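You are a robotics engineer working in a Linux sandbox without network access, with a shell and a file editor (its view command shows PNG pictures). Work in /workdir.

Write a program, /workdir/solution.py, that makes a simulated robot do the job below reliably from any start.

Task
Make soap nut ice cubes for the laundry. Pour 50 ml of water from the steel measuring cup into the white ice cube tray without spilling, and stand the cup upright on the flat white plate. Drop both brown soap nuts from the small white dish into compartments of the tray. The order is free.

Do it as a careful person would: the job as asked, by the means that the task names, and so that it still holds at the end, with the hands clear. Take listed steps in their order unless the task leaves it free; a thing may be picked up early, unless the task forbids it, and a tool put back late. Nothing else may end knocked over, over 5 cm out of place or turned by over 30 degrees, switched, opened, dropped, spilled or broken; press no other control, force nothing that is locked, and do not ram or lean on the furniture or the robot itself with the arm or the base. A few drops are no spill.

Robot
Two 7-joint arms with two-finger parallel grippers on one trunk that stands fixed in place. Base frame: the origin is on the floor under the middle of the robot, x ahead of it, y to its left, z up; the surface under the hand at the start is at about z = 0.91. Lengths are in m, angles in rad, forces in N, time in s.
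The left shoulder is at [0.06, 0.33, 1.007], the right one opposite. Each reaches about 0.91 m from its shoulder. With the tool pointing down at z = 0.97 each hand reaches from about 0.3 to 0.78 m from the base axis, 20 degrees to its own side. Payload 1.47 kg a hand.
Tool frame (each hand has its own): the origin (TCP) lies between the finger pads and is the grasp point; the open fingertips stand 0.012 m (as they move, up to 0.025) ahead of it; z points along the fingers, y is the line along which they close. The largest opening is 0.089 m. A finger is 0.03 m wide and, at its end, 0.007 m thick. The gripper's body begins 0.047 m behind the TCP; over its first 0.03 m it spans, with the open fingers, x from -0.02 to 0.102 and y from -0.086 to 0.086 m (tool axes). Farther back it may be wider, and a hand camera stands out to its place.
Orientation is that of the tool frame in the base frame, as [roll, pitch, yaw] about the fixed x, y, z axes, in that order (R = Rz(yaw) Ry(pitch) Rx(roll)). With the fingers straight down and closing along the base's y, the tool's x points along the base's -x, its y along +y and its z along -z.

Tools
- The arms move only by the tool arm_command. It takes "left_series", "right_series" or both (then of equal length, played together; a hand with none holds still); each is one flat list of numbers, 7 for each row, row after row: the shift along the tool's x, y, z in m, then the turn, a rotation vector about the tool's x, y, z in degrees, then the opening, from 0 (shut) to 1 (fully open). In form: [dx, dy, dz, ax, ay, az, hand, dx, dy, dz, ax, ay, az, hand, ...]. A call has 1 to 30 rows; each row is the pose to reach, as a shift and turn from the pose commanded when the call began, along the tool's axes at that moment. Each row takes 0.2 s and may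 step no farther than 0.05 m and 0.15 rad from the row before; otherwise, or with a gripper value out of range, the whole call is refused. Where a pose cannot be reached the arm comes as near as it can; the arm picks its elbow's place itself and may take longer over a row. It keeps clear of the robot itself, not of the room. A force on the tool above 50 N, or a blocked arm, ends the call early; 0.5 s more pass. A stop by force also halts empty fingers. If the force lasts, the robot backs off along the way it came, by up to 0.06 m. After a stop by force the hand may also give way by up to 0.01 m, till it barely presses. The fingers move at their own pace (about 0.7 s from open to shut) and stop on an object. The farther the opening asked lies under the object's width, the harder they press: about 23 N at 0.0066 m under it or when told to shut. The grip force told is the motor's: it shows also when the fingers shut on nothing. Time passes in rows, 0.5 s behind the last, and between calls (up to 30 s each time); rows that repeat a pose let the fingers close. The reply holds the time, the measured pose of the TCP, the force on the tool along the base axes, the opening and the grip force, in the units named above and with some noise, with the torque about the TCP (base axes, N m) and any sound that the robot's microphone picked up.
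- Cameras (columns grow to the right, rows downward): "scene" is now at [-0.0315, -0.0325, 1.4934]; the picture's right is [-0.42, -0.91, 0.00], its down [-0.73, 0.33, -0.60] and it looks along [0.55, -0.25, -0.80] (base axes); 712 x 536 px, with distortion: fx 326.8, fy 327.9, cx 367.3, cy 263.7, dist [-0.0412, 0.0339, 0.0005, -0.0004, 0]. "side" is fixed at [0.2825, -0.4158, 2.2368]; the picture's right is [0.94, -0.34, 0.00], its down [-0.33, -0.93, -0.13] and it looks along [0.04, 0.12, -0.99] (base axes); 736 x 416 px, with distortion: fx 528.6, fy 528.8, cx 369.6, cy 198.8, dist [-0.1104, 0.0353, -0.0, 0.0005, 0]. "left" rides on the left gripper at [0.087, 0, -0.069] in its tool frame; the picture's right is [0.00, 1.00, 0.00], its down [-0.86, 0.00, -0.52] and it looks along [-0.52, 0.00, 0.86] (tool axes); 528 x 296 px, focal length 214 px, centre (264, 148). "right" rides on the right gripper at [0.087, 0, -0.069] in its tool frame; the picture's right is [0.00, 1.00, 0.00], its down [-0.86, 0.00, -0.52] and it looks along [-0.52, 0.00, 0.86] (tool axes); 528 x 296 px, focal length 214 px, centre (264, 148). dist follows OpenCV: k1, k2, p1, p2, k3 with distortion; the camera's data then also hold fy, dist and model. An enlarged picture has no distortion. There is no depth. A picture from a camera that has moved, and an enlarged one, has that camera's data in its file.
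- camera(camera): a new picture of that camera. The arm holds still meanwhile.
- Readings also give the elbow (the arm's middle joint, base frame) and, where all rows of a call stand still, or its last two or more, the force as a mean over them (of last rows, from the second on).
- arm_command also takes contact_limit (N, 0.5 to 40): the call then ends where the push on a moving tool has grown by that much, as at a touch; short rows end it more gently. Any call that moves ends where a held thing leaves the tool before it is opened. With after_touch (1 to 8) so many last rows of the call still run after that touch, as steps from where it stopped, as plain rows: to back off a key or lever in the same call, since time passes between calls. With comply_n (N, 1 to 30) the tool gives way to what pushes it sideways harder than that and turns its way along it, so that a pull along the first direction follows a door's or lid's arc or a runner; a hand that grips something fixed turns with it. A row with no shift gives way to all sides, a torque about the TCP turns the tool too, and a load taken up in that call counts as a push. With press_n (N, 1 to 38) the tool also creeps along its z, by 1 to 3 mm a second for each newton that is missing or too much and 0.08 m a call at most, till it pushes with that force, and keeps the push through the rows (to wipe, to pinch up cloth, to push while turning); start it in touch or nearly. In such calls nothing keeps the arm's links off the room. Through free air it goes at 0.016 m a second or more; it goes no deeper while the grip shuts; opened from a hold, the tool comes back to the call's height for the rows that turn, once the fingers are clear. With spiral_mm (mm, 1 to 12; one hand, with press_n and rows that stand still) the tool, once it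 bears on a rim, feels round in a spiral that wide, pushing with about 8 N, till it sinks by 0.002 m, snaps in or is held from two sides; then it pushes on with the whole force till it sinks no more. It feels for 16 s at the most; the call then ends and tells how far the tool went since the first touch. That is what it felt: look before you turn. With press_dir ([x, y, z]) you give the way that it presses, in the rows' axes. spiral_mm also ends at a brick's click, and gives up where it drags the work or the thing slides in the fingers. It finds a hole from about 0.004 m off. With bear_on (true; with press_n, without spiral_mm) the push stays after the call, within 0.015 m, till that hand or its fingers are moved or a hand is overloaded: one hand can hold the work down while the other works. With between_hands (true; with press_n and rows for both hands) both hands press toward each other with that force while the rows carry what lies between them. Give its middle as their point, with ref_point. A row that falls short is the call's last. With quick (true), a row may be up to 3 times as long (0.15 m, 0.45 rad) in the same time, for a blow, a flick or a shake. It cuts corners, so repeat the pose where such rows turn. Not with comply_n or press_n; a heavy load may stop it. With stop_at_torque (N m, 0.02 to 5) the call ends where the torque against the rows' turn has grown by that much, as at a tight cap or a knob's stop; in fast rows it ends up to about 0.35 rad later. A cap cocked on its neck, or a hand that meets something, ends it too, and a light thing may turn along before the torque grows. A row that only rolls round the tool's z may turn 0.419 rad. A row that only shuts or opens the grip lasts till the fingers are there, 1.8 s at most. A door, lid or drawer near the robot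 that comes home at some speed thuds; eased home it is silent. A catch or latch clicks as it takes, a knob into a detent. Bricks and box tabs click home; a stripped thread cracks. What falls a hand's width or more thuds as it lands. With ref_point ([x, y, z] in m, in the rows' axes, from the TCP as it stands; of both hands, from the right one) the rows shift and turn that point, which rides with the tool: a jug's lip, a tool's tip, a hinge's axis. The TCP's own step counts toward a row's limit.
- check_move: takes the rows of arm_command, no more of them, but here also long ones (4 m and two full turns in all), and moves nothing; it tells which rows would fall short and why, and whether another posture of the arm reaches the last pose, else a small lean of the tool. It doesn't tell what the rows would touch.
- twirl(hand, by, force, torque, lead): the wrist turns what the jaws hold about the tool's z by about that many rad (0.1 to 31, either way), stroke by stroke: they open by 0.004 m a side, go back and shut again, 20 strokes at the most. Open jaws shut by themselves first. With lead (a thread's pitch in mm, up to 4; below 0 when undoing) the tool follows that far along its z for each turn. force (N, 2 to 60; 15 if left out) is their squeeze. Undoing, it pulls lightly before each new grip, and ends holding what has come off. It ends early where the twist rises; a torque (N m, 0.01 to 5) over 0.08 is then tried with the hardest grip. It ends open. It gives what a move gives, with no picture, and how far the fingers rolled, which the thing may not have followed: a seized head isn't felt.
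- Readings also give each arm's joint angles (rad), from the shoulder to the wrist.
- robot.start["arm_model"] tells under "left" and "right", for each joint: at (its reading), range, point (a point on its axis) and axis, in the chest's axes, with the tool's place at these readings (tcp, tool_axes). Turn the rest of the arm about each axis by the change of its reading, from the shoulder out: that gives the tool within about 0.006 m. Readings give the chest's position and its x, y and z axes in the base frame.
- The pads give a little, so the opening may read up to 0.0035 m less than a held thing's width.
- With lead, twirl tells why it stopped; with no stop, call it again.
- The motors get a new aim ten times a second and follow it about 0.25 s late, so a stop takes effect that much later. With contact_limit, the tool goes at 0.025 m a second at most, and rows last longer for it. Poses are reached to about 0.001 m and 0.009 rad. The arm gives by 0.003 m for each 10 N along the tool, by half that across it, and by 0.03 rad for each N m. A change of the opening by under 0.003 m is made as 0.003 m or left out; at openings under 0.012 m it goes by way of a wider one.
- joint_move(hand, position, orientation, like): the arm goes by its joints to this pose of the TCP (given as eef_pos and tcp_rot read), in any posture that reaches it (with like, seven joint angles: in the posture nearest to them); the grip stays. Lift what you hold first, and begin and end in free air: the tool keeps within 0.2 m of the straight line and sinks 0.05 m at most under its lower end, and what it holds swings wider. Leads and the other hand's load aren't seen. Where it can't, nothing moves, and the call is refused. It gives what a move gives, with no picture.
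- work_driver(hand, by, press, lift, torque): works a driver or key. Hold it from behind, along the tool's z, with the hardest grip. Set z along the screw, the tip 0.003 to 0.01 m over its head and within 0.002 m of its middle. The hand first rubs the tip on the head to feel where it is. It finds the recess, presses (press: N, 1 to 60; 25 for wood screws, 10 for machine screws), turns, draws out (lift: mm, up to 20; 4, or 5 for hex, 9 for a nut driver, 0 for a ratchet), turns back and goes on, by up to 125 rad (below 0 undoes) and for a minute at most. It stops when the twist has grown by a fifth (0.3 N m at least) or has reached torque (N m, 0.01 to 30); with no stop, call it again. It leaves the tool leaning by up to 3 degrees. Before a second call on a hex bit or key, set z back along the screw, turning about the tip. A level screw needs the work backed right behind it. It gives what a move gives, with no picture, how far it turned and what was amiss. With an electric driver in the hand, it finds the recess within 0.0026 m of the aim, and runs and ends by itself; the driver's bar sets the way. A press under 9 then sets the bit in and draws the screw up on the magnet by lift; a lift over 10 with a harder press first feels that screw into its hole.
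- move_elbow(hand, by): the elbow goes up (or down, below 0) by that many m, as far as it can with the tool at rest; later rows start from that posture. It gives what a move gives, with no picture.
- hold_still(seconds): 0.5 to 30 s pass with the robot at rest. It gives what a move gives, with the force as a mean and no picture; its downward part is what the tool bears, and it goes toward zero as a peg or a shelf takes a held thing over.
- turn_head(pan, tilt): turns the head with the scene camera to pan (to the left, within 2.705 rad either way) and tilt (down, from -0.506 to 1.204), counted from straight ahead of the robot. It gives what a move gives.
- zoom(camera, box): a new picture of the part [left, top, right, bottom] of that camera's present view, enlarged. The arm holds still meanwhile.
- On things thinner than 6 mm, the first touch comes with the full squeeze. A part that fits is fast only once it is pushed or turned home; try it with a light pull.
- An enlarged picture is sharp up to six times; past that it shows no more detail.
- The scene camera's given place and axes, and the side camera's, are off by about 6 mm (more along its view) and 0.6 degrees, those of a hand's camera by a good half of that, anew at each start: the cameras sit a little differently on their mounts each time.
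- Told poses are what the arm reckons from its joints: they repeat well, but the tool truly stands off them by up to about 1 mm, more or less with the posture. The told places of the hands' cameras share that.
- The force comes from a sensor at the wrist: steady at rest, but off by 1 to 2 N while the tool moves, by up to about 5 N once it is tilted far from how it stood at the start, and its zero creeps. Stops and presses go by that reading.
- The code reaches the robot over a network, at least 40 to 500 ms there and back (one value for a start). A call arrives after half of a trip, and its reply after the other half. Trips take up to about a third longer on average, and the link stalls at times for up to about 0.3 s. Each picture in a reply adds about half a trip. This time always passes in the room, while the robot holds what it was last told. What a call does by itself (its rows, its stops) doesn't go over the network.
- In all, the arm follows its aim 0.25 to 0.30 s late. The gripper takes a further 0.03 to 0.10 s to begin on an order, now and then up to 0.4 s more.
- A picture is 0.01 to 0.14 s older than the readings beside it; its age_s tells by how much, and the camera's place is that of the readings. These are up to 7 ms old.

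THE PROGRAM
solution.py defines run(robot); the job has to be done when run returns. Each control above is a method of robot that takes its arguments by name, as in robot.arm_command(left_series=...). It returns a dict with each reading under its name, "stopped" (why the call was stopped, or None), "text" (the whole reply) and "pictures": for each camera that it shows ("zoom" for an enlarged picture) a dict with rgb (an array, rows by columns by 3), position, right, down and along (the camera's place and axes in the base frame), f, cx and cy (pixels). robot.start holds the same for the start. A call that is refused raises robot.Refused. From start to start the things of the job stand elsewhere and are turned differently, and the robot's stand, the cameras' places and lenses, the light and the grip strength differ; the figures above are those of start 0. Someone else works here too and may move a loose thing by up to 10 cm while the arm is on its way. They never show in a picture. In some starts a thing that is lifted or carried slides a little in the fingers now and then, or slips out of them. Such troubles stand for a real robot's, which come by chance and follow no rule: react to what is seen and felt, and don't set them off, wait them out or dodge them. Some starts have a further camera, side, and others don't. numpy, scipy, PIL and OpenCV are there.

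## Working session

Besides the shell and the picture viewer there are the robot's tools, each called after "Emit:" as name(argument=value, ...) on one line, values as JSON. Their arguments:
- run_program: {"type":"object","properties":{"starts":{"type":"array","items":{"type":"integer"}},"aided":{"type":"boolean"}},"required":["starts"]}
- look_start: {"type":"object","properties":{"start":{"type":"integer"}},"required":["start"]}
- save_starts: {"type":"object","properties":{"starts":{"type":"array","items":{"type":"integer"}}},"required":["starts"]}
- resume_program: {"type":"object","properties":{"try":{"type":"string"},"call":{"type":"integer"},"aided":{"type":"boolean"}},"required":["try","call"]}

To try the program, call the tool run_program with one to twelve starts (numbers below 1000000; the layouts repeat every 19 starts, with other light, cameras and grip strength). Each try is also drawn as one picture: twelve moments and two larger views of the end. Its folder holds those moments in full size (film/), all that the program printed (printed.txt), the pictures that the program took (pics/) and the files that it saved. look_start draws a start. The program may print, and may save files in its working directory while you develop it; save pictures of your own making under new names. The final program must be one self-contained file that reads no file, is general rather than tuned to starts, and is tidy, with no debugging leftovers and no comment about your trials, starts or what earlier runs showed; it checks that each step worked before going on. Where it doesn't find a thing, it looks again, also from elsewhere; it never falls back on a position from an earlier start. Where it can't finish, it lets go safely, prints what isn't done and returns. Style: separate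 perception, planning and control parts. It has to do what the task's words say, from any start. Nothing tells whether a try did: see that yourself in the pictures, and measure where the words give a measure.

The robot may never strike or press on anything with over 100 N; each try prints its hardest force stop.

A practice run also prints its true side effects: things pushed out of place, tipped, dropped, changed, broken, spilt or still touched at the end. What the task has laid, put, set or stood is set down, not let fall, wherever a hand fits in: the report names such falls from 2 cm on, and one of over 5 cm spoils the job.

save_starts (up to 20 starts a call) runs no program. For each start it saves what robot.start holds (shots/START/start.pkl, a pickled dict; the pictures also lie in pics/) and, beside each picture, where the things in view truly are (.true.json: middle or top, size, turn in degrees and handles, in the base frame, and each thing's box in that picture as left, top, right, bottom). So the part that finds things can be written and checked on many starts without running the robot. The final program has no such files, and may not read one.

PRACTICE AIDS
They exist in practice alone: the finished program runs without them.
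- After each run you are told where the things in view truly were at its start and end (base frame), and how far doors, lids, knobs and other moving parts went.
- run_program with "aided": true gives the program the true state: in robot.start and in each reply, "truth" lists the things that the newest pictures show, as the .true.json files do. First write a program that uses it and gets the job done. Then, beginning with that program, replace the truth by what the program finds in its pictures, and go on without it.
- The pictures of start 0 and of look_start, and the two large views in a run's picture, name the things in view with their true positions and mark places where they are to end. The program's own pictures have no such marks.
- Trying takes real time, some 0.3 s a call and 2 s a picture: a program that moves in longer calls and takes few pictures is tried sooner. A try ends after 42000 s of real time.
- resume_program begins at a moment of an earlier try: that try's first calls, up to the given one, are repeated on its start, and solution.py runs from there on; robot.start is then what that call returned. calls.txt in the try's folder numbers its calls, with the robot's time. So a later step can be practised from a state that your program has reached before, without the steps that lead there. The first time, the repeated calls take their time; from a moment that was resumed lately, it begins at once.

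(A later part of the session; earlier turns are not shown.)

```bash
cd /workdir; cat src/b_percep.py
```

```text
# ------------------------------------------------------------------------------------------
# Perception
# ------------------------------------------------------------------------------------------

NUT_GRID = 0.001


class View:
    """A picture of the hand's camera, and where it was taken from.

    mount is the camera's true pose in the frame that the robot tells; each group of
    points in blockers (base frame) is a convex body that hides what lies behind it."""

    def __init__(self, picture, mount, blockers=()):
        self.rgb = picture["rgb"].astype(np.float32)
        self.focal, self.centre = picture["f"], np.array([picture["cx"], picture["cy"]]) - 0.5
        axes = np.column_stack([picture["right"], picture["down"], picture["along"]])
        self.told = Pose(np.array(picture["position"]), nearest_rotation(axes))
        self.camera = self.told * mount
        grey = self.rgb.mean(2)
        self.shade = np.log(grey + 0.1 * np.percentile(grey, 95) + 1)
        self.free = np.zeros(grey.shape, np.uint8)
        self.free[2:-2, 2:-2] = 1
        for body in blockers:
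            cv2.fillConvexPoly(self.free, cv2.convexHull(self.project(body).round().astype(np.int32)), 0)

    def project(self, points):
        local = self.camera.inverse().apply(points)
        return self.centre + self.focal * local[..., :2] / np.maximum(local[..., 2:], 1e-3)

    def sample(self, image, points, smooth=cv2.INTER_CUBIC):
        """The image's values at a two-dimensional array of points."""
        pixels = self.project(points).astype(np.float32)
        return cv2.remap(image, pixels[..., 0], pixels[..., 1], smooth, borderMode=cv2.BORDER_REPLICATE)

    def sees(self, points):
        return self.sample(self.free, points, cv2.INTER_NEAREST) > 0


def meet_plane(eye, through, z):
    """Where the rays from eye through these points reach the height z."""
    return eye + (through - eye) * ((z - eye[2]) / (through[..., 2:] - eye[2]))


def grid(low, high, z, step):
    """Level grid of points; its rows go along x and its columns along y."""
    x, y = np.meshgrid(np.arange(low[0], high[0], step), np.arange(low[1], high[1], step), indexing="ij")
    return np.stack([x, y, np.full_like(x, z)], -1)


def around(point, reach):
    return point[:2] - reach, point[:2] + reach


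def grid_around(point, reach, z, step):
    return grid(*around(point, reach), z, step)


def small_pose(numbers):
    return Pose(np.asarray(numbers[:3]), turn(numbers[3:]))


def counter_matches(first, second):
    """Pairs of points at which two views put the same patch of the counter's grain."""
    half, slack, points = 14, 14, grid(*WORK_AREA, COUNTER_Z, 0.0015)
    grains, usable = [], True
    for view in (first, second):
        shade = view.sample(view.shade, points)
        grains.append(cv2.GaussianBlur(shade, (0, 0), 1.0) - cv2.GaussianBlur(shade, (0, 0), 5.0))
        red, green, _ = np.moveaxis(cv2.GaussianBlur(view.sample(view.rgb, points), (0, 0), 2.0), -1, 0)
        usable = usable & view.sees(points) & (red > 1.2 * green)
    usable = ndimage.minimum_filter(usable, 2 * half + 5)
    pairs, edge = [], half + slack
    for i in range(edge, points.shape[0] - edge, 10):
        for j in range(edge, points.shape[1] - edge, 10):
            if not usable[i, j]:
                continue
            score = cv2.matchTemplate(grains[1][i - edge:i + edge + 1, j - edge:j + edge + 1],
                                      grains[0][i - half:i + half + 1, j - half:j + half + 1],
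                                      cv2.TM_CCOEFF_NORMED)
            a, b = np.unravel_index(score.argmax(), score.shape)
            if score[a, b] > 0.5 and 0 < min(a, b) and max(a, b) < 2 * slack:
                shift = [a + peak_offset(score[a - 1:a + 2, b]), b + peak_offset(score[a, b - 1:b + 2])]
                pairs.append([points[i, j], points[i, j] + np.r_[np.subtract(shift, slack) * 0.0015, 0]])
    return np.reshape(pairs, (-1, 2, 3))


def peak_offset(three):
    return 0.5 * (three[0] - three[2]) / min(three[0] - 2 * three[1] + three[2], -1e-9)


def calibrate(views):
    """Find the camera's mount by which the views agree on the counter; the views take it on.

    Returns the mount and the number of patches that it brings together."""
    numbers, agreeing = np.zeros(6), 0
    for tolerance in (0.003, 0.0007):
        sights = []
        for first, second in combinations(views, 2):
            pairs = counter_matches(first, second)
            sights.append([(view.told, view.camera.inverse().apply(pairs[:, k]))
                           for k, view in enumerate((first, second))])

        def gaps(numbers):
            def place(told, local):
                camera = told * small_pose(numbers)
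                return meet_plane(camera.p, camera.apply(local), COUNTER_Z)[:, :2]
            return np.vstack([place(*a) - place(*b) for a, b in sights])

        def misfit(numbers):
            return np.r_[gaps(numbers).ravel(), numbers * np.repeat([0.05, 0.03], 3)]

        numbers = optimize.least_squares(misfit, numbers, loss="cauchy", f_scale=tolerance).x
        agreeing = int((np.linalg.norm(gaps(numbers), axis=1) < 0.0012).sum())
        for view in views:
            view.camera = view.told * small_pose(numbers)
    return small_pose(numbers), agreeing


def find_wall(views):
    """The y at which the dark counter ends at the light wall on the right, or None."""
    points = grid((0.33, -0.9), (0.6, -0.42), COUNTER_Z, 0.002)
    rise, seen = 0.0, 0.0
    for view in views:
        sees = ndimage.minimum_filter(view.sees(points), 9)
        slope = ndimage.gaussian_filter1d(view.sample(view.shade, points), 1.5, axis=1, order=1)
        rise, seen = rise + (np.tanh(-slope / 0.06) * sees).sum(0), seen + sees.sum(0)
    score = rise / np.maximum(seen, points.shape[0])
    peaks = np.flatnonzero((score == ndimage.maximum_filter1d(score, 9)) & (score > 0.5))
    return float(points[0, peaks[-1], 1]) if len(peaks) else None


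@dataclass(frozen=True)
class Outline:
    """The edges of a thing's top, in its own frame: points, and normals from light to dark.

    A shiny thing has a bright line there, and either side of it may be the lighter."""
    name: str
    top: float
    points: np.ndarray
    normals: np.ndarray
    yaws: tuple = (0.0,)
    shiny: bool = False


def ring(radius, count=120):
    normals = heading(np.linspace(0, 2 * np.pi, count, endpoint=False))
    return radius * normals, normals


def frame(middle, size, corner, spacing):
    """Points and outward normals along the sides of a rectangle, without its corners."""
    points, normals = [], []
    for across, along in ((0, 1), (1, 0)):
        half = size[along] / 2 - corner
        for side, offset in product((-1, 1), np.linspace(-half, half, int(2 * half / spacing) + 1)):
            normals.append(side * np.eye(3)[across])
            points.append(middle + normals[-1] * size[across] / 2 + np.eye(3)[along] * offset)
    return np.array(points), np.array(normals)


CELLS = np.array([[(i - 3) * CELL_PITCH[0], (j - 0.5) * CELL_PITCH[1], 0.0]
                  for i in range(7) for j in range(2)])


def tray_edges():
    border = frame(np.zeros(3), TRAY_SIZE, 0.012, 0.003)
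    cells = [frame(cell, CELL_SIZE, 0.005, 0.008) for cell in CELLS]
    return (np.vstack([border[0]] + [points for points, _ in cells]),
            np.vstack([border[1]] + [-normals for _, normals in cells]))


TRAY = Outline("tray", TRAY_TOP, *tray_edges(), yaws=tuple(np.radians(np.arange(0, 180, 2))))
PLATE = Outline("plate", PLATE_TOP, *ring(PLATE_RADIUS))
DISH = Outline("dish", DISH_TOP, *ring(DISH_RADIUS))
CUP = Outline("cup", COUNTER_Z + CUP_HEIGHT, *ring(CUP_RADIUS, 240), shiny=True)


def edge_field(views, points, either_way, faint=0.03):
    """Sum over the views of the direction from light to dark (complex), and how many see each point.

    With either_way the angles are doubled, so that opposite directions count alike."""
    field, seen = 0.0, 0.0
    for view in views:
        shade = view.sample(view.shade, points)
        fall = -(ndimage.gaussian_filter(shade, 1.0, order=(1, 0))
                 + 1j * ndimage.gaussian_filter(shade, 1.0, order=(0, 1)))
        direction = fall / np.hypot(np.abs(fall), faint)
        sees = ndimage.minimum_filter(view.sees(points), 5)
        field, seen = field + sees * (direction ** 2 if either_way else direction), seen + sees
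    return field, seen


def search(outline, views, area, rise=0.0, step=0.002):
    """The pose within area at which the views show the outline best, and a score up to 1.

    rise is the height over the counter of what the thing stands on."""
    size = int(np.linalg.norm(outline.points, axis=1).max() / step) + 2
    points = grid(np.subtract(area[0], size * step), np.add(area[1], size * step), outline.top + rise, step)
    field, seen = edge_field(views, points, outline.shiny)
    layers = np.dstack([field.real, field.imag]).astype(np.float32)
    best = (None, 0.0)
    for yaw in outline.yaws:
        R = turn(UP * yaw)
        i, j = (np.round(outline.points @ R.T / step).astype(int) + size).T[:2]
        normals = ((outline.normals @ R.T) @ [1, 1j, 0]) ** (2 if outline.shiny else 1)
        template = np.zeros((2 * size + 1, 2 * size + 1, 3), np.float32)
        np.add.at(template, (i, j), np.column_stack([normals.real, normals.imag, np.ones(len(i))]))
        count = cv2.matchTemplate(seen.astype(np.float32), template[..., 2], cv2.TM_CCORR)
        least = 0.4 * len(i) * min(len(views), 3)
        score = cv2.matchTemplate(layers, template[..., :2], cv2.TM_CCORR) / np.maximum(count, least)
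        a, b = np.unravel_index(score.argmax(), score.shape)
        if score[a, b] > best[1]:
            best = upright(points[a + size, b + size], yaw), float(score[a, b])
    return best


def fit(outline, view, pose, freedom, reaches):
    """Move pose till the outline lies on the view's edges, looking as far as each of reaches.

    freedom names what may change: shifts along (0 to 2) and turns about (3 to 5) the pose's axes.
    Returns the pose, and the shares of the outline that are in view and that agree with it."""
    rows = np.arange(len(outline.points))
    for reach in reaches:
        pixel = np.linalg.norm(pose.p - view.camera.p) / view.focal
        step, width = max(pixel / 3, 0.0001), max(0.00035, 0.8 * pixel)
        offsets = np.arange(-reach - 3 * width, reach + 3 * width, step)
        lanes = pose.apply(outline.points[:, None] + outline.normals[:, None] * offsets[:, None])
        response = -ndimage.gaussian_filter1d(view.sample(view.shade, lanes), width / step, axis=1,
                                              order=2 if outline.shiny else 1, mode="nearest")
        if outline.shiny:
            response = ndimage.gaussian_filter1d(response, 1.5, axis=0, mode="wrap")
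        peak = np.where(np.abs(offsets) <= reach, response, -np.inf).argmax(1)
        seen = view.sees(lanes)[:, np.abs(offsets) <= min(reach, 0.002)].all(1)
        found = lanes[rows, peak][seen]
        if seen.mean() < 0.2:
            return pose, seen.mean(), 0.0

        def moved(numbers):
            change = np.zeros(6)
            change[list(freedom)] = numbers
            return pose * small_pose(change)

        def misfit(numbers):
            back = moved(numbers).inverse()
            hits = meet_plane(back.apply(view.camera.p), back.apply(found), 0.0)
            return ((hits - outline.points[seen]) * outline.normals[seen]).sum(1)

        result = optimize.least_squares(misfit, np.zeros(len(freedom)), loss="cauchy",
                                        f_scale=max(reach / 8, width / 2))
        pose = moved(result.x)
    return pose, seen.mean(), float((np.abs(result.fun) < (width if outline.shiny else 0.0015)).mean())


def find_white(outline, views, last=None):
    """The pose of the tray, the dish or the plate, or None. last is where it was seen before."""
    pose, score = search(outline, views, WORK_AREA if last is None else around(last.p, 0.12))
    if last is not None:
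        unmoved, unmoved_score = search(replace(outline, yaws=(last.yaw,)), views, around(last.p, 0.006))
        if unmoved_score > score - 0.05:
            pose, score = unmoved, unmoved_score
    if score < 0.6:
        return None
    if len(views) == 1:
        pose = fit(outline, views[0], pose, (0, 1, 5) if outline is TRAY else (0, 1), (0.004, 0.002))[0]
    return pose


def find_cup(views, area):
    """Roughly where the rim of an upright cup is, on the counter or on something flat, or None."""
    found = [search(CUP, views, area, rise) for rise in np.arange(0.0, 0.037, 0.006)]
    pose, score = max(found, key=lambda pair: pair[1] - 2 * (pair[0].p[2] - CUP.top if pair[0] else 0))
    return pose.p if score > 0.35 else None


def measure_rim(view, rough):
    """The middle of the rim of an upright cup in an enlarged picture, or None."""
    pose, seen, agreeing = fit(CUP, view, upright(rough), (0, 1, 2), (0.006, 0.003, 0.002, 0.001, 0.001))
    return pose.p if seen > 0.6 and agreeing > 0.7 else None


def find_handle(views, rim):
    """The direction of the handle of the cup with this rim, and its lead over any other direction."""
    points = grid_around(rim, HANDLE_REACH + 0.01, rim[2], 0.001)
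    field, seen = edge_field(views, points, either_way=True, faint=0.012)
    yaws = np.radians(np.arange(360))
    middle = rim + heading(yaws)[:, None] * np.arange(0.046, HANDLE_REACH - 0.012, 0.001)[:, None]
    sides = []
    for side in (-1, 1):
        edge = middle + heading(yaws + side * np.pi / 2)[:, None] * HANDLE_WIDTH / 2
        i, j, _ = np.moveaxis(np.round((edge - points[0, 0]) / 0.001).astype(int), -1, 0)
        agreement = (field[i, j] * -np.exp(-2j * yaws)[:, None]).real
        sides.append(agreement.sum(1) / np.maximum(seen[i, j].sum(1), 0.6 * i.shape[1]))
    score = np.min(sides, axis=0)
    best = yaws[score.argmax()]
    return float(wrap(best)), float(score.max() - score[np.abs(wrap(yaws - best)) > 0.4].max())


def bright_lines(view, width):
    """How much each pixel, from 0 to 1, lies on a bright line of about this width in pixels."""
    across, down, mixed = (ndimage.gaussian_filter(view.shade, width, order=order) * width ** 2
                           for order in ((0, 2), (2, 0), (1, 1)))
    bend = np.hypot((across - down) / 2, mixed) - (across + down) / 2
    return (view.free * np.tanh(np.maximum(bend, 0) / 0.08)).astype(np.float32)


def find_held_cup(view, expected):
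    """Where the rim of the upright cup in the fingers is, or None; it may have slid from expected."""
    lines = cv2.GaussianBlur(bright_lines(view, 1.3), (0, 0), 0.8)
    shifts = grid((-0.012, -0.003), (0.012, 0.003), 0.0, 0.0004).reshape(-1, 3)
    best, score = None, 0.42
    for height in np.arange(0.008, -0.042, -0.0005):
        points = expected.apply(CUP.points[::3] + (shifts + height * UP)[:, None])
        scores = view.sample(lines, points, cv2.INTER_LINEAR).sum(1) / np.maximum(view.sees(points).sum(1), 50)
        if scores.max() > score:
            best, score = expected * upright(shifts[scores.argmax()] + height * UP), scores.max()
    return best


def water_in(view, rim):
    """The ml in an upright cup, from the line on its far wall below which the wall looks blue.

    That line lies 0.8 mm under the surface. Returns None if no such line stands out."""
    depths = np.arange(0.008, CUP_DEPTH + 0.003, 0.0001)
    around = bearing(rim - view.camera.p) + np.linspace(-1.2, 1.2, 120)
    wall = rim + heading(around) * 0.036 - depths[:, None, None] * UP
    red, green, blue = np.moveaxis(view.sample(view.rgb, wall).clip(0, 255) + 10, -1, 0)
    step = ndimage.gaussian_filter1d(np.log((green + blue) / (2 * red)), 5, axis=0, order=1,
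                                     mode="nearest").mean(1)
    line_at = step.argmax()
    elsewhere = step[np.abs(depths - depths[line_at]) > 0.002].max()
    if step[line_at] < 1.4 * elsewhere:
        return None
    return 1e6 * np.pi * CUP_INNER_RADIUS ** 2 * (CUP_DEPTH - depths[line_at] + 0.0008)


def nuts_on_white(view, points, inside):
    """The middles of the nuts in a grid of points, of which inside marks those over a white thing."""
    usable = inside & view.sees(points)
    if not usable.any():
        return []
    red, _, blue = np.moveaxis(view.sample(view.rgb, points), -1, 0)
    red, blue = red / np.percentile(red[usable], 70), blue / np.percentile(blue[usable], 70)
    brown = usable & (blue < 0.62 * red)
    mask = ndimage.binary_fill_holes(brown | (usable & (blue < 0.22)))
    labels, count = ndimage.label(ndimage.binary_opening(mask, iterations=2))
    nuts = []
    for part in (labels == k for k in range(1, count + 1)):
        spot = points[part]
        middle, area = spot.mean(0), len(spot) * NUT_GRID ** 2
        if brown[part].mean() < 0.25 or not 0.8e-4 < area < 9e-4:
            continue
        if area < 4.8e-4:
            nuts.append(middle)
        else:   # two nuts that touch
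            side = (spot - middle) @ np.linalg.svd(spot - middle, full_matrices=False)[2][0] > 0
            nuts += [spot[side].mean(0), spot[~side].mean(0)]
    return nuts


def nuts_in_round(view, thing, radius, floor):
    """The nuts in the dish or on the plate."""
    points = grid_around(thing.p, radius, floor + NUT_RADIUS, NUT_GRID)
    return nuts_on_white(view, points, level_distance(meet_plane(view.camera.p, points, thing.p[2]), thing.p)
                         < radius - 0.005)


def nuts_at_tray(view, tray):
    """The middles of the cells that hold a nut, one for each nut, and the nuts that lie on top."""
    points = grid_around(tray.p, TRAY_SIZE[0] / 2, COUNTER_Z + 0.003 + NUT_RADIUS, NUT_GRID)
    on_top = tray.inverse().apply(meet_plane(view.camera.p, points, TRAY_TOP))
    cells, filled, loose = tray.apply(CELLS), [], []
    for nut in nuts_on_white(view, points, (np.abs(on_top[..., :2]) < TRAY_SIZE / 2 - 0.003).all(-1)):
        cell = cells[level_distance(cells, nut).argmin()]
        if (np.abs((nut - cell) @ tray.R)[:2] < CELL_SIZE / 2 - 0.001).all():
            filled.append(cell)
        else:
            loose.append(meet_plane(view.camera.p, nut, TRAY_TOP + NUT_RADIUS))
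    return filled, loose


def new_spot(earlier, later, bare):
    """Where a thing of a nut's size has turned up on the counter between like pictures, or None.

    bare tells of points whether the counter is free there."""
    points = grid(*WORK_AREA, COUNTER_Z + NUT_RADIUS, 0.002)
    change, seen = 0.0, 0.0
    for first, second in zip(earlier, later):
        sees = ndimage.minimum_filter(first.sees(points) & second.sees(points), 5)
        before, after = (np.log(view.sample(view.rgb, points).clip(0, 255) + 12) for view in (first, second))
        difference = cv2.GaussianBlur(after - before, (0, 0), 0.8)
        difference -= np.median(difference[sees], axis=0)
        change, seen = change + sees * np.minimum(np.abs(difference).mean(-1), 0.3), seen + sees
    change = change / np.maximum(seen, 2)
    score = (cv2.GaussianBlur(change, (0, 0), 3.0) - 1.5 * cv2.GaussianBlur(change, (0, 0), 9.0)) * bare(points)
    return points[np.unravel_index(score.argmax(), score.shape)] if score.max() > 0.03 else None
```

```bash
cd /workdir; cat src/c_plan.py
```

```text
# ------------------------------------------------------------------------------------------
# Planning
# ------------------------------------------------------------------------------------------

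PLAN_MARGIN, MOVE_MARGIN = 0.007, 0.003   # clearance asked when planning ahead, and when moving
JOINT_MARGIN = 0.12
STAGING_Z = COUNTER_Z + 0.19              # joint moves are made at this height or above
CUP_LEAN, CUP_GRASP_DEPTH = np.radians(30), 0.014
NUT_OPENING, HANDLE_OPENING = 0.038, 0.036
LOW_LIFT = 0.012                          # the cup travels this high while the counter is free
CARRY_Z = TRAY_TOP + 0.012                # what is carried over the tray has its bottom here
POUR_CLEARANCE, LIP_SETBACK = 0.005, 0.012


def tool_rotation(yaw, lean=0.0):
    """Fingers down with the tool's x along yaw, then swung toward that x by lean."""
    x = heading(yaw)
    return np.column_stack([x, np.cross(-UP, x), -UP]) @ turn([0.0, lean, 0.0])


def line(start, goal, step=0.04, swing=0.13):
    """Poses along the straight way from start (left out) to goal."""
    shift, rotation = goal.p - start.p, rotation_vector(goal.R @ start.R.T)
    count = int(max(np.linalg.norm(shift) / step, np.linalg.norm(rotation) / swing)) + 1
    return [Pose(start.p + shift * part, turn(rotation * part) @ start.R)
            for part in np.arange(1, count + 1) / count]


def lines(*poses, **pace):
    return [pose for start, goal in zip(poses, poses[1:]) for pose in line(start, goal, **pace)]


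def fingertip_reach(opening):
    """How far the fingertips stand ahead of the TCP."""
    return 0.025 - 0.013 * (opening / FULL_OPENING) ** 3


def mirrored(points):
    points = np.array(points, float)
    return np.vstack([points, points * [1, -1, 1]])


def fingertip_points(opening):
    return mirrored([(x, opening / 2 + y, fingertip_reach(opening))
                     for x in (-0.015, 0.0, 0.015) for y in (0.0, 0.007)])


def finger_bodies(opening):
    """Each finger with its links, as the corners of a convex body (tool axes)."""
    half, tip = opening / 2, fingertip_reach(opening)
    finger = np.array([(x, half + y, z) for x in (-0.018, 0.018) for y, z in
                       ((-0.002, tip + 0.002), (0.011, tip + 0.002), (-0.004, -0.07), (0.028, -0.025), (0.06, -0.07))])
    return [finger, finger * [1, -1, 1]]


def hand_points(opening):
    """Outermost points of the fingers, the gripper's body and its camera (tool axes)."""
    half = opening / 2
    links = [(x, half + y, z) for x in (-0.017, 0.017)
             for y, z in ((0.018, -0.02), (0.042, -0.047), (0.042, -0.077))]
    body = [(x, y, z) for x, y in ((-0.038, 0.05), (0.038, 0.05), (-0.06, 0.025))
            for z in (-0.09, -0.14)]
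    camera = [(0.105, 0.024, -0.056), (0.118, 0.024, -0.078), (0.081, 0.024, -0.1)]
    return np.vstack([fingertip_points(opening), mirrored(links + body + camera)])


def box_distance(points, pose, half):
    beyond = np.abs(pose.inverse().apply(points)) - half
    return np.linalg.norm(np.maximum(beyond, 0), axis=1) + np.minimum(beyond.max(1), 0)


def round_distance(points, top, radius):
    """Distance to an upright cylinder that stands on the counter, given by its top's middle."""
    beyond = np.column_stack([level_distance(points, top) - radius, points[:, 2] - top[2]])
    return np.linalg.norm(np.maximum(beyond, 0), axis=1) + np.minimum(beyond.max(1), 0)


@dataclass
class Scene:
    """What is known of the room. Each thing's pose is that of the middle of its top."""
    wall: float              # y of the wall on the right
    back: float              # from this x on, things that the job doesn't use may stand tall
    tray: Pose = None
    dish: Pose = None
    plate: Pose = None
    cup: Pose = None         # its x along the handle; None while it is in the hand

    def clearance(self, points):
        """Distance of each point from the nearest thing."""
        x, y, z = points.T
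        distances = [y - self.wall, z - COUNTER_Z, self.back - x]
        if self.tray is not None:
            distances.append(box_distance(points, self.tray.shifted(-UP), [*TRAY_SIZE / 2, 1.0]))
        for thing, radius in ((self.dish, DISH_RADIUS), (self.plate, PLATE_RADIUS),
                              (self.cup, CUP_RADIUS)):
            if thing is not None:
                distances.append(round_distance(points, thing.p, radius))
        if self.plate is not None:   # flat things stand in a row with the plate
            distances.append(np.maximum(self.plate.p[0] - 0.085 - x, z - PLATE_TOP))
        if self.cup is not None:
            handle = self.cup * upright([HANDLE_REACH / 2, 0, -0.002])
            distances.append(box_distance(points, handle, [HANDLE_REACH / 2, HANDLE_WIDTH / 2, 0.003]))
        return np.min(distances, axis=0)


class Arm:
    """Kinematics and bulk of an arm, from the model that the robot gives."""
    RADII = np.array([0.08, 0.11, 0.075, 0.065, 0.065, 0.075, 0.06, 0.05])

    def __init__(self, model, chest):
        self.zero, self.limits = np.array(model["at"]), np.array(model["range"])
        self.points = chest.apply(model["point"])
        self.axes = unit(np.array(model["axis"]) @ chest.R.T)
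        self.tool = chest * Pose(np.array(model["tcp"]), nearest_rotation(np.transpose(model["tool_axes"])))
        self.shoulder = self.points[0]

    def forward(self, joints):
        """The tool's pose, and a point and the axis of each joint."""
        turns = turn(self.axes * (joints - self.zero)[:, None])
        R, shift, points, axes = np.eye(3), np.zeros(3), np.empty((7, 3)), np.empty((7, 3))
        for k in range(7):
            points[k], axes[k] = R @ self.points[k] + shift, R @ self.axes[k]
            R = R @ turns[k]
            shift = points[k] - R @ self.points[k]
        return Pose(shift, R) * self.tool, points, axes

    def solve(self, joints, goal, free=1.0):
        """The joint angles that reach goal with the least motion, as the robot picks them."""
        for _ in range(40):
            tool, points, axes = self.forward(joints)
            error = np.r_[goal.p - tool.p, rotation_vector(goal.R @ tool.R.T)]
            if np.abs(error).max() < 5e-4:
                return joints
            jacobian = np.vstack([np.cross(axes, tool.p - points).T, axes.T]) * free
            step = jacobian.T @ np.linalg.solve(jacobian @ jacobian.T + 1e-5 * np.eye(6), error)
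            joints = joints + step * min(1.0, 0.5 / np.abs(step).max())
        return None

    def postures(self, goal):
        """Joint angles for goal with the elbow up, upright first and then leaning to the sides."""
        swing = bearing(goal.p - self.shoulder)
        for twist in (0.0, 0.5, -0.5):
            seed = np.array([swing - twist, -0.3, twist, 1.8, 0.0, 1.6, 0.0])
            seed[6] = bearing(self.forward(seed)[0].R.T @ goal.R[:, 0])
            joints = self.solve(seed, goal, free=np.arange(7) != 2)
            if joints is not None:
                yield np.r_[joints[:6], wrap(joints[6])]

    def room(self, joints, scene, load):
        """The least clearance of the arm and of the points load, which ride with the tool."""
        tool, points, axes = self.forward(joints)
        elbow, wrist = points[3], points[4]
        forearm = wrist + axes[4] * ((elbow - wrist) @ axes[4])
        balls = np.array([(self.shoulder + elbow) / 2, elbow, forearm, (2 * forearm + wrist) / 3,
                          (forearm + 2 * wrist) / 3, wrist, *tool.apply([[0, 0, -0.25], [0, 0, -0.18]])])
        distances = scene.clearance(np.vstack([balls, tool.apply(load)]))
        distances[:len(balls)] -= self.RADII
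        return distances.min()

    def follow(self, joints, path, scene, load, margin=PLAN_MARGIN):
        """The joint angles at the end of path, or None if the arm can't follow it freely.

        A path may begin too close to a thing or to a joint's limit, as long as it gets no closer."""
        if joints is None:
            return None
        slack = JOINT_MARGIN * margin / PLAN_MARGIN
        low = np.minimum(self.limits[:, 0] + slack, joints - 0.005)
        high = np.maximum(self.limits[:, 1] - slack, joints + 0.005)
        margin = min(margin, self.room(joints, scene, load) - 0.001)
        for pose in path:
            before, joints = joints, self.solve(joints, pose)
            if (joints is None or np.abs(joints - before).max() > 0.4
                    or (joints < low).any() or (joints > high).any()
                    or self.room(joints, scene, load) < margin):
                return None
        return joints

    def swings_freely(self, start, goal, scene, load):
        """Whether a joint move between these postures keeps well clear of everything."""
        inside = (goal > self.limits[:, 0] + JOINT_MARGIN) & (goal < self.limits[:, 1] - JOINT_MARGIN)
        rooms = [self.room(joints, scene, load) for joints in np.linspace(start, goal, 16)]
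        return inside.all() and min(rooms) > min(0.015, rooms[0] - 0.002) and rooms[-1] > 0.015


@dataclass(frozen=True)
class Route:
    """A way for the empty hand: rows, then perhaps a joint move to posture and more rows."""
    opening: float
    rows: list
    end: np.ndarray
    staging: Pose = None
    posture: np.ndarray = None
    last_rows: list = ()


def routes(arm, scene, joints, goal, opening):
    """Ways for the empty hand to goal, the plainest first."""
    def staged(pose):
        x, y, z = pose.p
        return Pose(np.array([min(x, scene.back - 0.2), max(y, scene.wall + 0.25), max(z, STAGING_Z)]), pose.R)

    def raised(pose, z):
        return Pose(at_height(pose.p, z), pose.R)

    load, here = hand_points(opening), arm.forward(joints)[0]
    top = max(here.p[2], goal.p[2])
    for via in ([], [raised(here, top + 0.04), raised(goal, top + 0.04)]):
        rows = lines(here, *via, goal)
        end = arm.follow(joints, rows, scene, load)
        if end is not None and abs(end[2]) < 0.7:
            yield Route(opening, rows, end)
            break
    for spin in (0.0, -0.5 * np.sign(joints[6])):   # a spin may keep the last joint off its limit
        rows = line(here, Pose(staged(here).p, here.R @ turn([0.0, 0.0, spin])))
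        start = arm.follow(joints, rows, scene, load, MOVE_MARGIN)
        if start is not None:
            break
    else:
        return
    last_rows = line(staged(goal), goal)
    for posture in arm.postures(staged(goal)):
        end = arm.follow(posture, last_rows, scene, load)
        if end is not None and arm.swings_freely(start, posture, scene, load):
            yield Route(opening, rows, end, staged(goal), posture, last_rows)


def viewpoint(target, distance, yaw, lean):
    """The tool's pose that puts target into the middle of the picture."""
    R = tool_rotation(yaw, lean)
    return Pose(target - R @ (CAMERA_AT + distance * CAMERA_ALONG), R)


def viewpoints_above(target, distance):
    return [viewpoint(target, distance, yaw, np.radians(31)) for yaw in (0.0, 0.6, -0.6, 1.3, -1.3)]


def viewpoints_into_cup(rim, yaw_now, used):
    """Slanted views of the cup's far wall, from other sides than those already used."""
    yaws = [yaw for yaw in np.radians(np.arange(-180, 180, 20))
            if all(abs(wrap(yaw - other)) > 0.6 for other in used)]
    return [viewpoint(rim, 0.18, yaw, np.radians(lean))
            for yaw in sorted(yaws, key=lambda yaw: abs(wrap(yaw - yaw_now))) for lean in (-6, -15)]


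def nut_grasps(scene, nut, others):
    """Upright grasps of a nut at the level of its underside, those with most room first."""
    bowls = [(scene.dish, DISH_RADIUS, 0.056), (scene.plate, PLATE_RADIUS, 0.075)]
    grasps = []
    for yaw in np.radians(np.arange(-90, 91, 15)):
        z = nut[2] - NUT_RADIUS + fingertip_reach(0.0) + 0.001
        grasp = Pose(at_height(nut, z), tool_rotation(yaw))
        tips = grasp.apply(fingertip_points(NUT_OPENING))
        rooms = [level_distance(tips, other).min() - NUT_RADIUS for other in others] + [0.01]
        for bowl, radius, floor_radius in bowls:
            distance = level_distance(tips, bowl.p)
            inside = level_distance(nut, bowl.p) < radius
            rooms.append(floor_radius - distance.max() if inside else distance.min() - radius)
        if nut[2] < TRAY_TOP:
            rooms.append(box_distance(tips, scene.tray, [*TRAY_SIZE / 2, 1.0]).min())
        grasps.append((min(rooms) - 0.001 * abs(yaw), grasp))
    return [grasp for _, grasp in sorted(grasps, key=lambda pair: -pair[0])]


def cell_for_nut(tray, filled, near):
    """An empty cell that is neither at the tray's end nor in its middle, where the water goes."""
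    cells = tray.apply(CELLS[np.isclose(np.abs(CELLS[:, 0]), 2 * CELL_PITCH[0])])
    empty = [cell for cell in cells if all(level_distance(cell, other) > 0.02 for other in filled)]
    return min(empty, key=lambda cell: level_distance(cell, near))


def over_cell(tray, cell, bottom, yaw_now):
    """The tool's pose with the fingertips at height bottom over a cell, closing along its short side."""
    yaw = min((tray.yaw + np.pi / 2, tray.yaw - np.pi / 2), key=lambda yaw: abs(wrap(yaw)) + 0.1 * abs(wrap(yaw - yaw_now)))
    return Pose(at_height(cell, bottom + fingertip_reach(0.0)), tool_rotation(yaw))


def cup_points(handle, bottom=CUP_HEIGHT):
    """Outermost points of a cup whose handle points this way, in a frame at the middle of its rim."""
    tip = upright(np.zeros(3), handle).apply(mirrored([(HANDLE_REACH, HANDLE_WIDTH / 2, 0.0)]))
    return np.vstack([ring(CUP_RADIUS, 24)[0], ring(CUP_RADIUS - 0.002, 24)[0] - bottom * UP, tip])


@dataclass(frozen=True)
class Hold:
    """How the cup sits in the hand. The cup's frame has its x toward the lip that pours."""
    cup: Pose        # in the tool's frame
    handle: float    # direction of the handle in the cup's frame

    def tool(self, cups):
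        return [cup * self.cup.inverse() for cup in cups]

    @property
    def load(self):
        return np.vstack([hand_points(2 * CUP_RADIUS), self.cup.apply(cup_points(self.handle))])


def glide(start, point, spin=0.0):
    """Upright poses from start to point, turning by spin, with a gentle start and stop."""
    count = int(max(np.linalg.norm(point - start.p) / 0.018, abs(spin) / 0.08)) + 3
    times = np.arange(1, count + 1) / count
    return [upright(start.p + (point - start.p) * part, start.yaw + spin * part)
            for part in times ** 2 * (3 - 2 * times)]


def water_kept(tilt):
    """The ml that stay in the cup at this tilt."""
    x = np.linspace(-CUP_INNER_RADIUS, CUP_INNER_RADIUS, 401)
    depth = np.maximum(CUP_DEPTH - (CUP_INNER_RADIUS - x) * np.tan(tilt), 0)
    return 1e6 * (2 * np.sqrt(np.maximum(CUP_INNER_RADIUS ** 2 - x ** 2, 0)) * depth).sum() * (x[1] - x[0])


def tilt_keeping(water):
    tilts = np.radians(np.arange(88.0, 0.0, -0.5))
    return float(np.interp(water, [water_kept(tilt) for tilt in tilts], tilts))


@dataclass(frozen=True)
class Pour:
    """The tilt at which the water reaches the lip, and that at which enough of it has run out."""
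    onset: float
    end: float

    def strokes(self, cup, hold):
        """The cup's poses: slowly to short of the onset; briskly over, a wait, and back; upright.

        A brisk stream splashes less than a trickle, and the lip stays as low as it can."""
        def tipped(tilt):
            R = cup.R @ turn([0.0, tilt, 0.0])
            pose = Pose(cup.apply([CUP_RADIUS, 0, 0]) - R[:, 0] * CUP_RADIUS, R)
            lowest = hold.tool([pose])[0].apply(hold.load)[:, 2].min()
            return pose.shifted((TRAY_TOP + POUR_CLEARANCE - lowest) * UP)

        def ramp(start, stop, pace):
            return list(np.linspace(start, stop, int(abs(stop - start) / pace) + 2)[1:])

        ready = max(self.onset - 0.24, 0.05)
        tilts = (ramp(0.0, ready, 0.065) + [ready] * 2,
                 ramp(ready, self.end, 0.135) + [self.end] * 14 + ramp(self.end, ready, 0.135),
                 ramp(ready, 0.0, 0.1))
        return [[tipped(tilt) for tilt in stroke] for stroke in tilts[:2]] + [[tipped(t) for t in tilts[2]] + [cup]]


def pouring_place(tray, yaw):
    """The upright cup with its lip a little short of the tray's middle."""
    return upright(at_height(tray.p - heading(yaw) * (CUP_RADIUS + LIP_SETBACK), CARRY_Z + CUP_HEIGHT), yaw)


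def carries_to_tray(scene, cup):
    """Ways for the lifted cup to the tray: low as far as the counter is free, then up and over."""
    options = []
    for side in np.radians(np.arange(0, 360, 45)):
        yaw = scene.tray.yaw + side
        for spin in wrap(yaw - cup.yaw) + np.array([-2, 0, 2]) * np.pi:
            if abs(spin) < 4.0:
                options.append((abs(spin) + 0.8 * abs(np.cos(side)), yaw, spin))
    for _, yaw, spin in sorted(options):
        goal, gate = pouring_place(scene.tray, yaw), cup.p
        for point in np.linspace(cup.p, at_height(goal.p, cup.p[2]), 40):
            if scene.clearance(point + ring(CUP_RADIUS + 0.012, 24)[0] - CUP_HEIGHT * UP).min() < PLAN_MARGIN:
                break
            gate = point
        low = glide(cup, gate, spin)
        up = glide(low[-1], at_height(gate, goal.p[2]))
        yield low, up + glide(up[-1], goal.p)


def plan_to_plate(arm, scene, joints, cup, hold, margin=PLAN_MARGIN):
    """The cup's poses to above the plate's middle, from where it can be set down, or None."""
    up = glide(cup, at_height(cup.p, CARRY_Z + CUP_HEIGHT))
    above = at_height(scene.plate.p, CARRY_Z + CUP_HEIGHT)
    for spin in sorted(np.arange(-7, 8) * 0.4, key=abs):
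        cups = up + glide(up[-1], above, spin)
        down = glide(cups[-1], at_height(above, PLATE_TOP + 0.01 + CUP_HEIGHT))
        if arm.follow(joints, hold.tool(cups + down), scene, hold.load, margin) is not None:
            return cups
    return None


def plan_to_tray(arm, scene, joints, cup, hold, pour, margin=PLAN_MARGIN):
    """The two legs of a way to the tray at whose end the arm can pour and go on to the plate."""
    for low, high in carries_to_tray(scene, cup):
        there = arm.follow(joints, hold.tool(low + high), scene, hold.load, margin)
        if there is None:
            continue
        poured = arm.follow(there, hold.tool(sum(pour.strokes(high[-1], hold), [])),
                            replace(scene, tray=None, dish=None), hold.load, margin)
        if poured is not None and plan_to_plate(arm, scene, poured, high[-1], hold, margin):
            return low, high
    return None


def cup_grasp(rim, yaw):
    """The tool's pose across the cup's rim, leaning back from the lip at yaw."""
    return Pose(rim - CUP_GRASP_DEPTH * UP, tool_rotation(yaw, CUP_LEAN))


def cup_hovers(arm, scene, joints, pour):
    """Routes to above the cup from which it can be taken, poured (if pour) and stood on the plate.

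    The handle lies under the gripper, between the fingers. Gives each route with the lip's yaw."""
    lifted_scene = replace(scene, cup=None)
    for offset in np.radians([0, 18, -18, 36, -36]):
        cup = upright(scene.cup.p, scene.cup.yaw + np.pi + offset)
        grasp = cup_grasp(cup.p, cup.yaw)
        hold, hover = Hold(grasp.inverse() * cup, np.pi - offset), grasp.shifted(0.07 * UP)
        if replace(lifted_scene, plate=None).clearance(grasp.apply(hand_points(FULL_OPENING))).min() < PLAN_MARGIN / 2:
            continue
        lifted = cup.shifted(LOW_LIFT * UP)
        for route in routes(arm, scene, joints, hover, FULL_OPENING):
            held = arm.follow(route.end, lines(hover, grasp, grasp.shifted(LOW_LIFT * UP)),
                              Scene(scene.wall, scene.back), hand_points(FULL_OPENING))
            if held is not None and (plan_to_tray(arm, lifted_scene, held, lifted, hold, pour) if pour
                                     else plan_to_plate(arm, lifted_scene, held, lifted, hold)):
                yield route, cup.yaw


def sliding_grasps(cup):
    """Grasps by which to slide the cup: across the handle, else across the rim from the other side.

    Gives the tool's pose, its opening before the grasp and the width that it then holds."""
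    for lean, along, flip in product((0.0, 0.45), (0.09, 0.07, 0.105), (0.0, np.pi)):
        R = tool_rotation(cup.yaw + flip, lean)
        point = cup.apply([along, 0.0, 0.0]) - R[:, 2] * (fingertip_reach(HANDLE_WIDTH) - 0.011)
        yield Pose(point, R), HANDLE_OPENING, HANDLE_WIDTH
    for offset in np.radians([0, 25, -25, 50, -50]):
        yield (Pose(cup.p - 0.01 * UP, tool_rotation(cup.yaw + offset, np.radians(48))),
               FULL_OPENING, 2 * CUP_RADIUS - 0.002)


def cup_slides(arm, scene, joints):
    """Ways to slide the cup off the wall and with its handle toward free room.

    Gives the route to above the grasp, the grasp as sliding_grasps gives it, and the cup's poses."""
    cup, others = scene.cup, replace(scene, cup=None, plate=None)
    wanted = max(scene.wall + 0.11 - cup.p[1], 0.0)

    def cost(move):
        shift, spin = move
        return (3 * max(abs(wrap(cup.yaw + spin - 0.75 * np.pi)) - np.pi / 4, 0) + abs(spin) / 2
                + 30 * abs(shift - wanted))

    moves = [(shift, spin) for shift in (wanted, wanted / 2, wanted + 0.04)
             for spin in np.radians(np.arange(-135, 136, 15))
             if (shift > 0.015 or abs(spin) > 0.5)
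             and (not shift or level_distance(cup.p + [0, shift, 0], scene.plate.p) > PLATE_RADIUS + CUP_RADIUS)]
    approaches = []
    for grasp in sliding_grasps(cup):
        tool, opening, _ = grasp
        hover = tool.shifted(0.06 * UP)
        for route in routes(arm, scene, joints, hover, opening):
            approaches.append((route, grasp, arm.follow(route.end, line(hover, tool), others, hand_points(opening))))
    for shift, spin in sorted(moves, key=cost):
        cups = glide(cup, cup.p + [0, shift, 0], spin)
        for route, grasp, held in approaches:
            hold = Hold(grasp[0].inverse() * cup, 0.0)
            load = np.vstack([hand_points(grasp[1]), hold.cup.apply(cup_points(0.0, CUP_HEIGHT - 0.015))])
            if arm.follow(held, hold.tool(cups), others, load) is not None:
                yield route, grasp, cups
```

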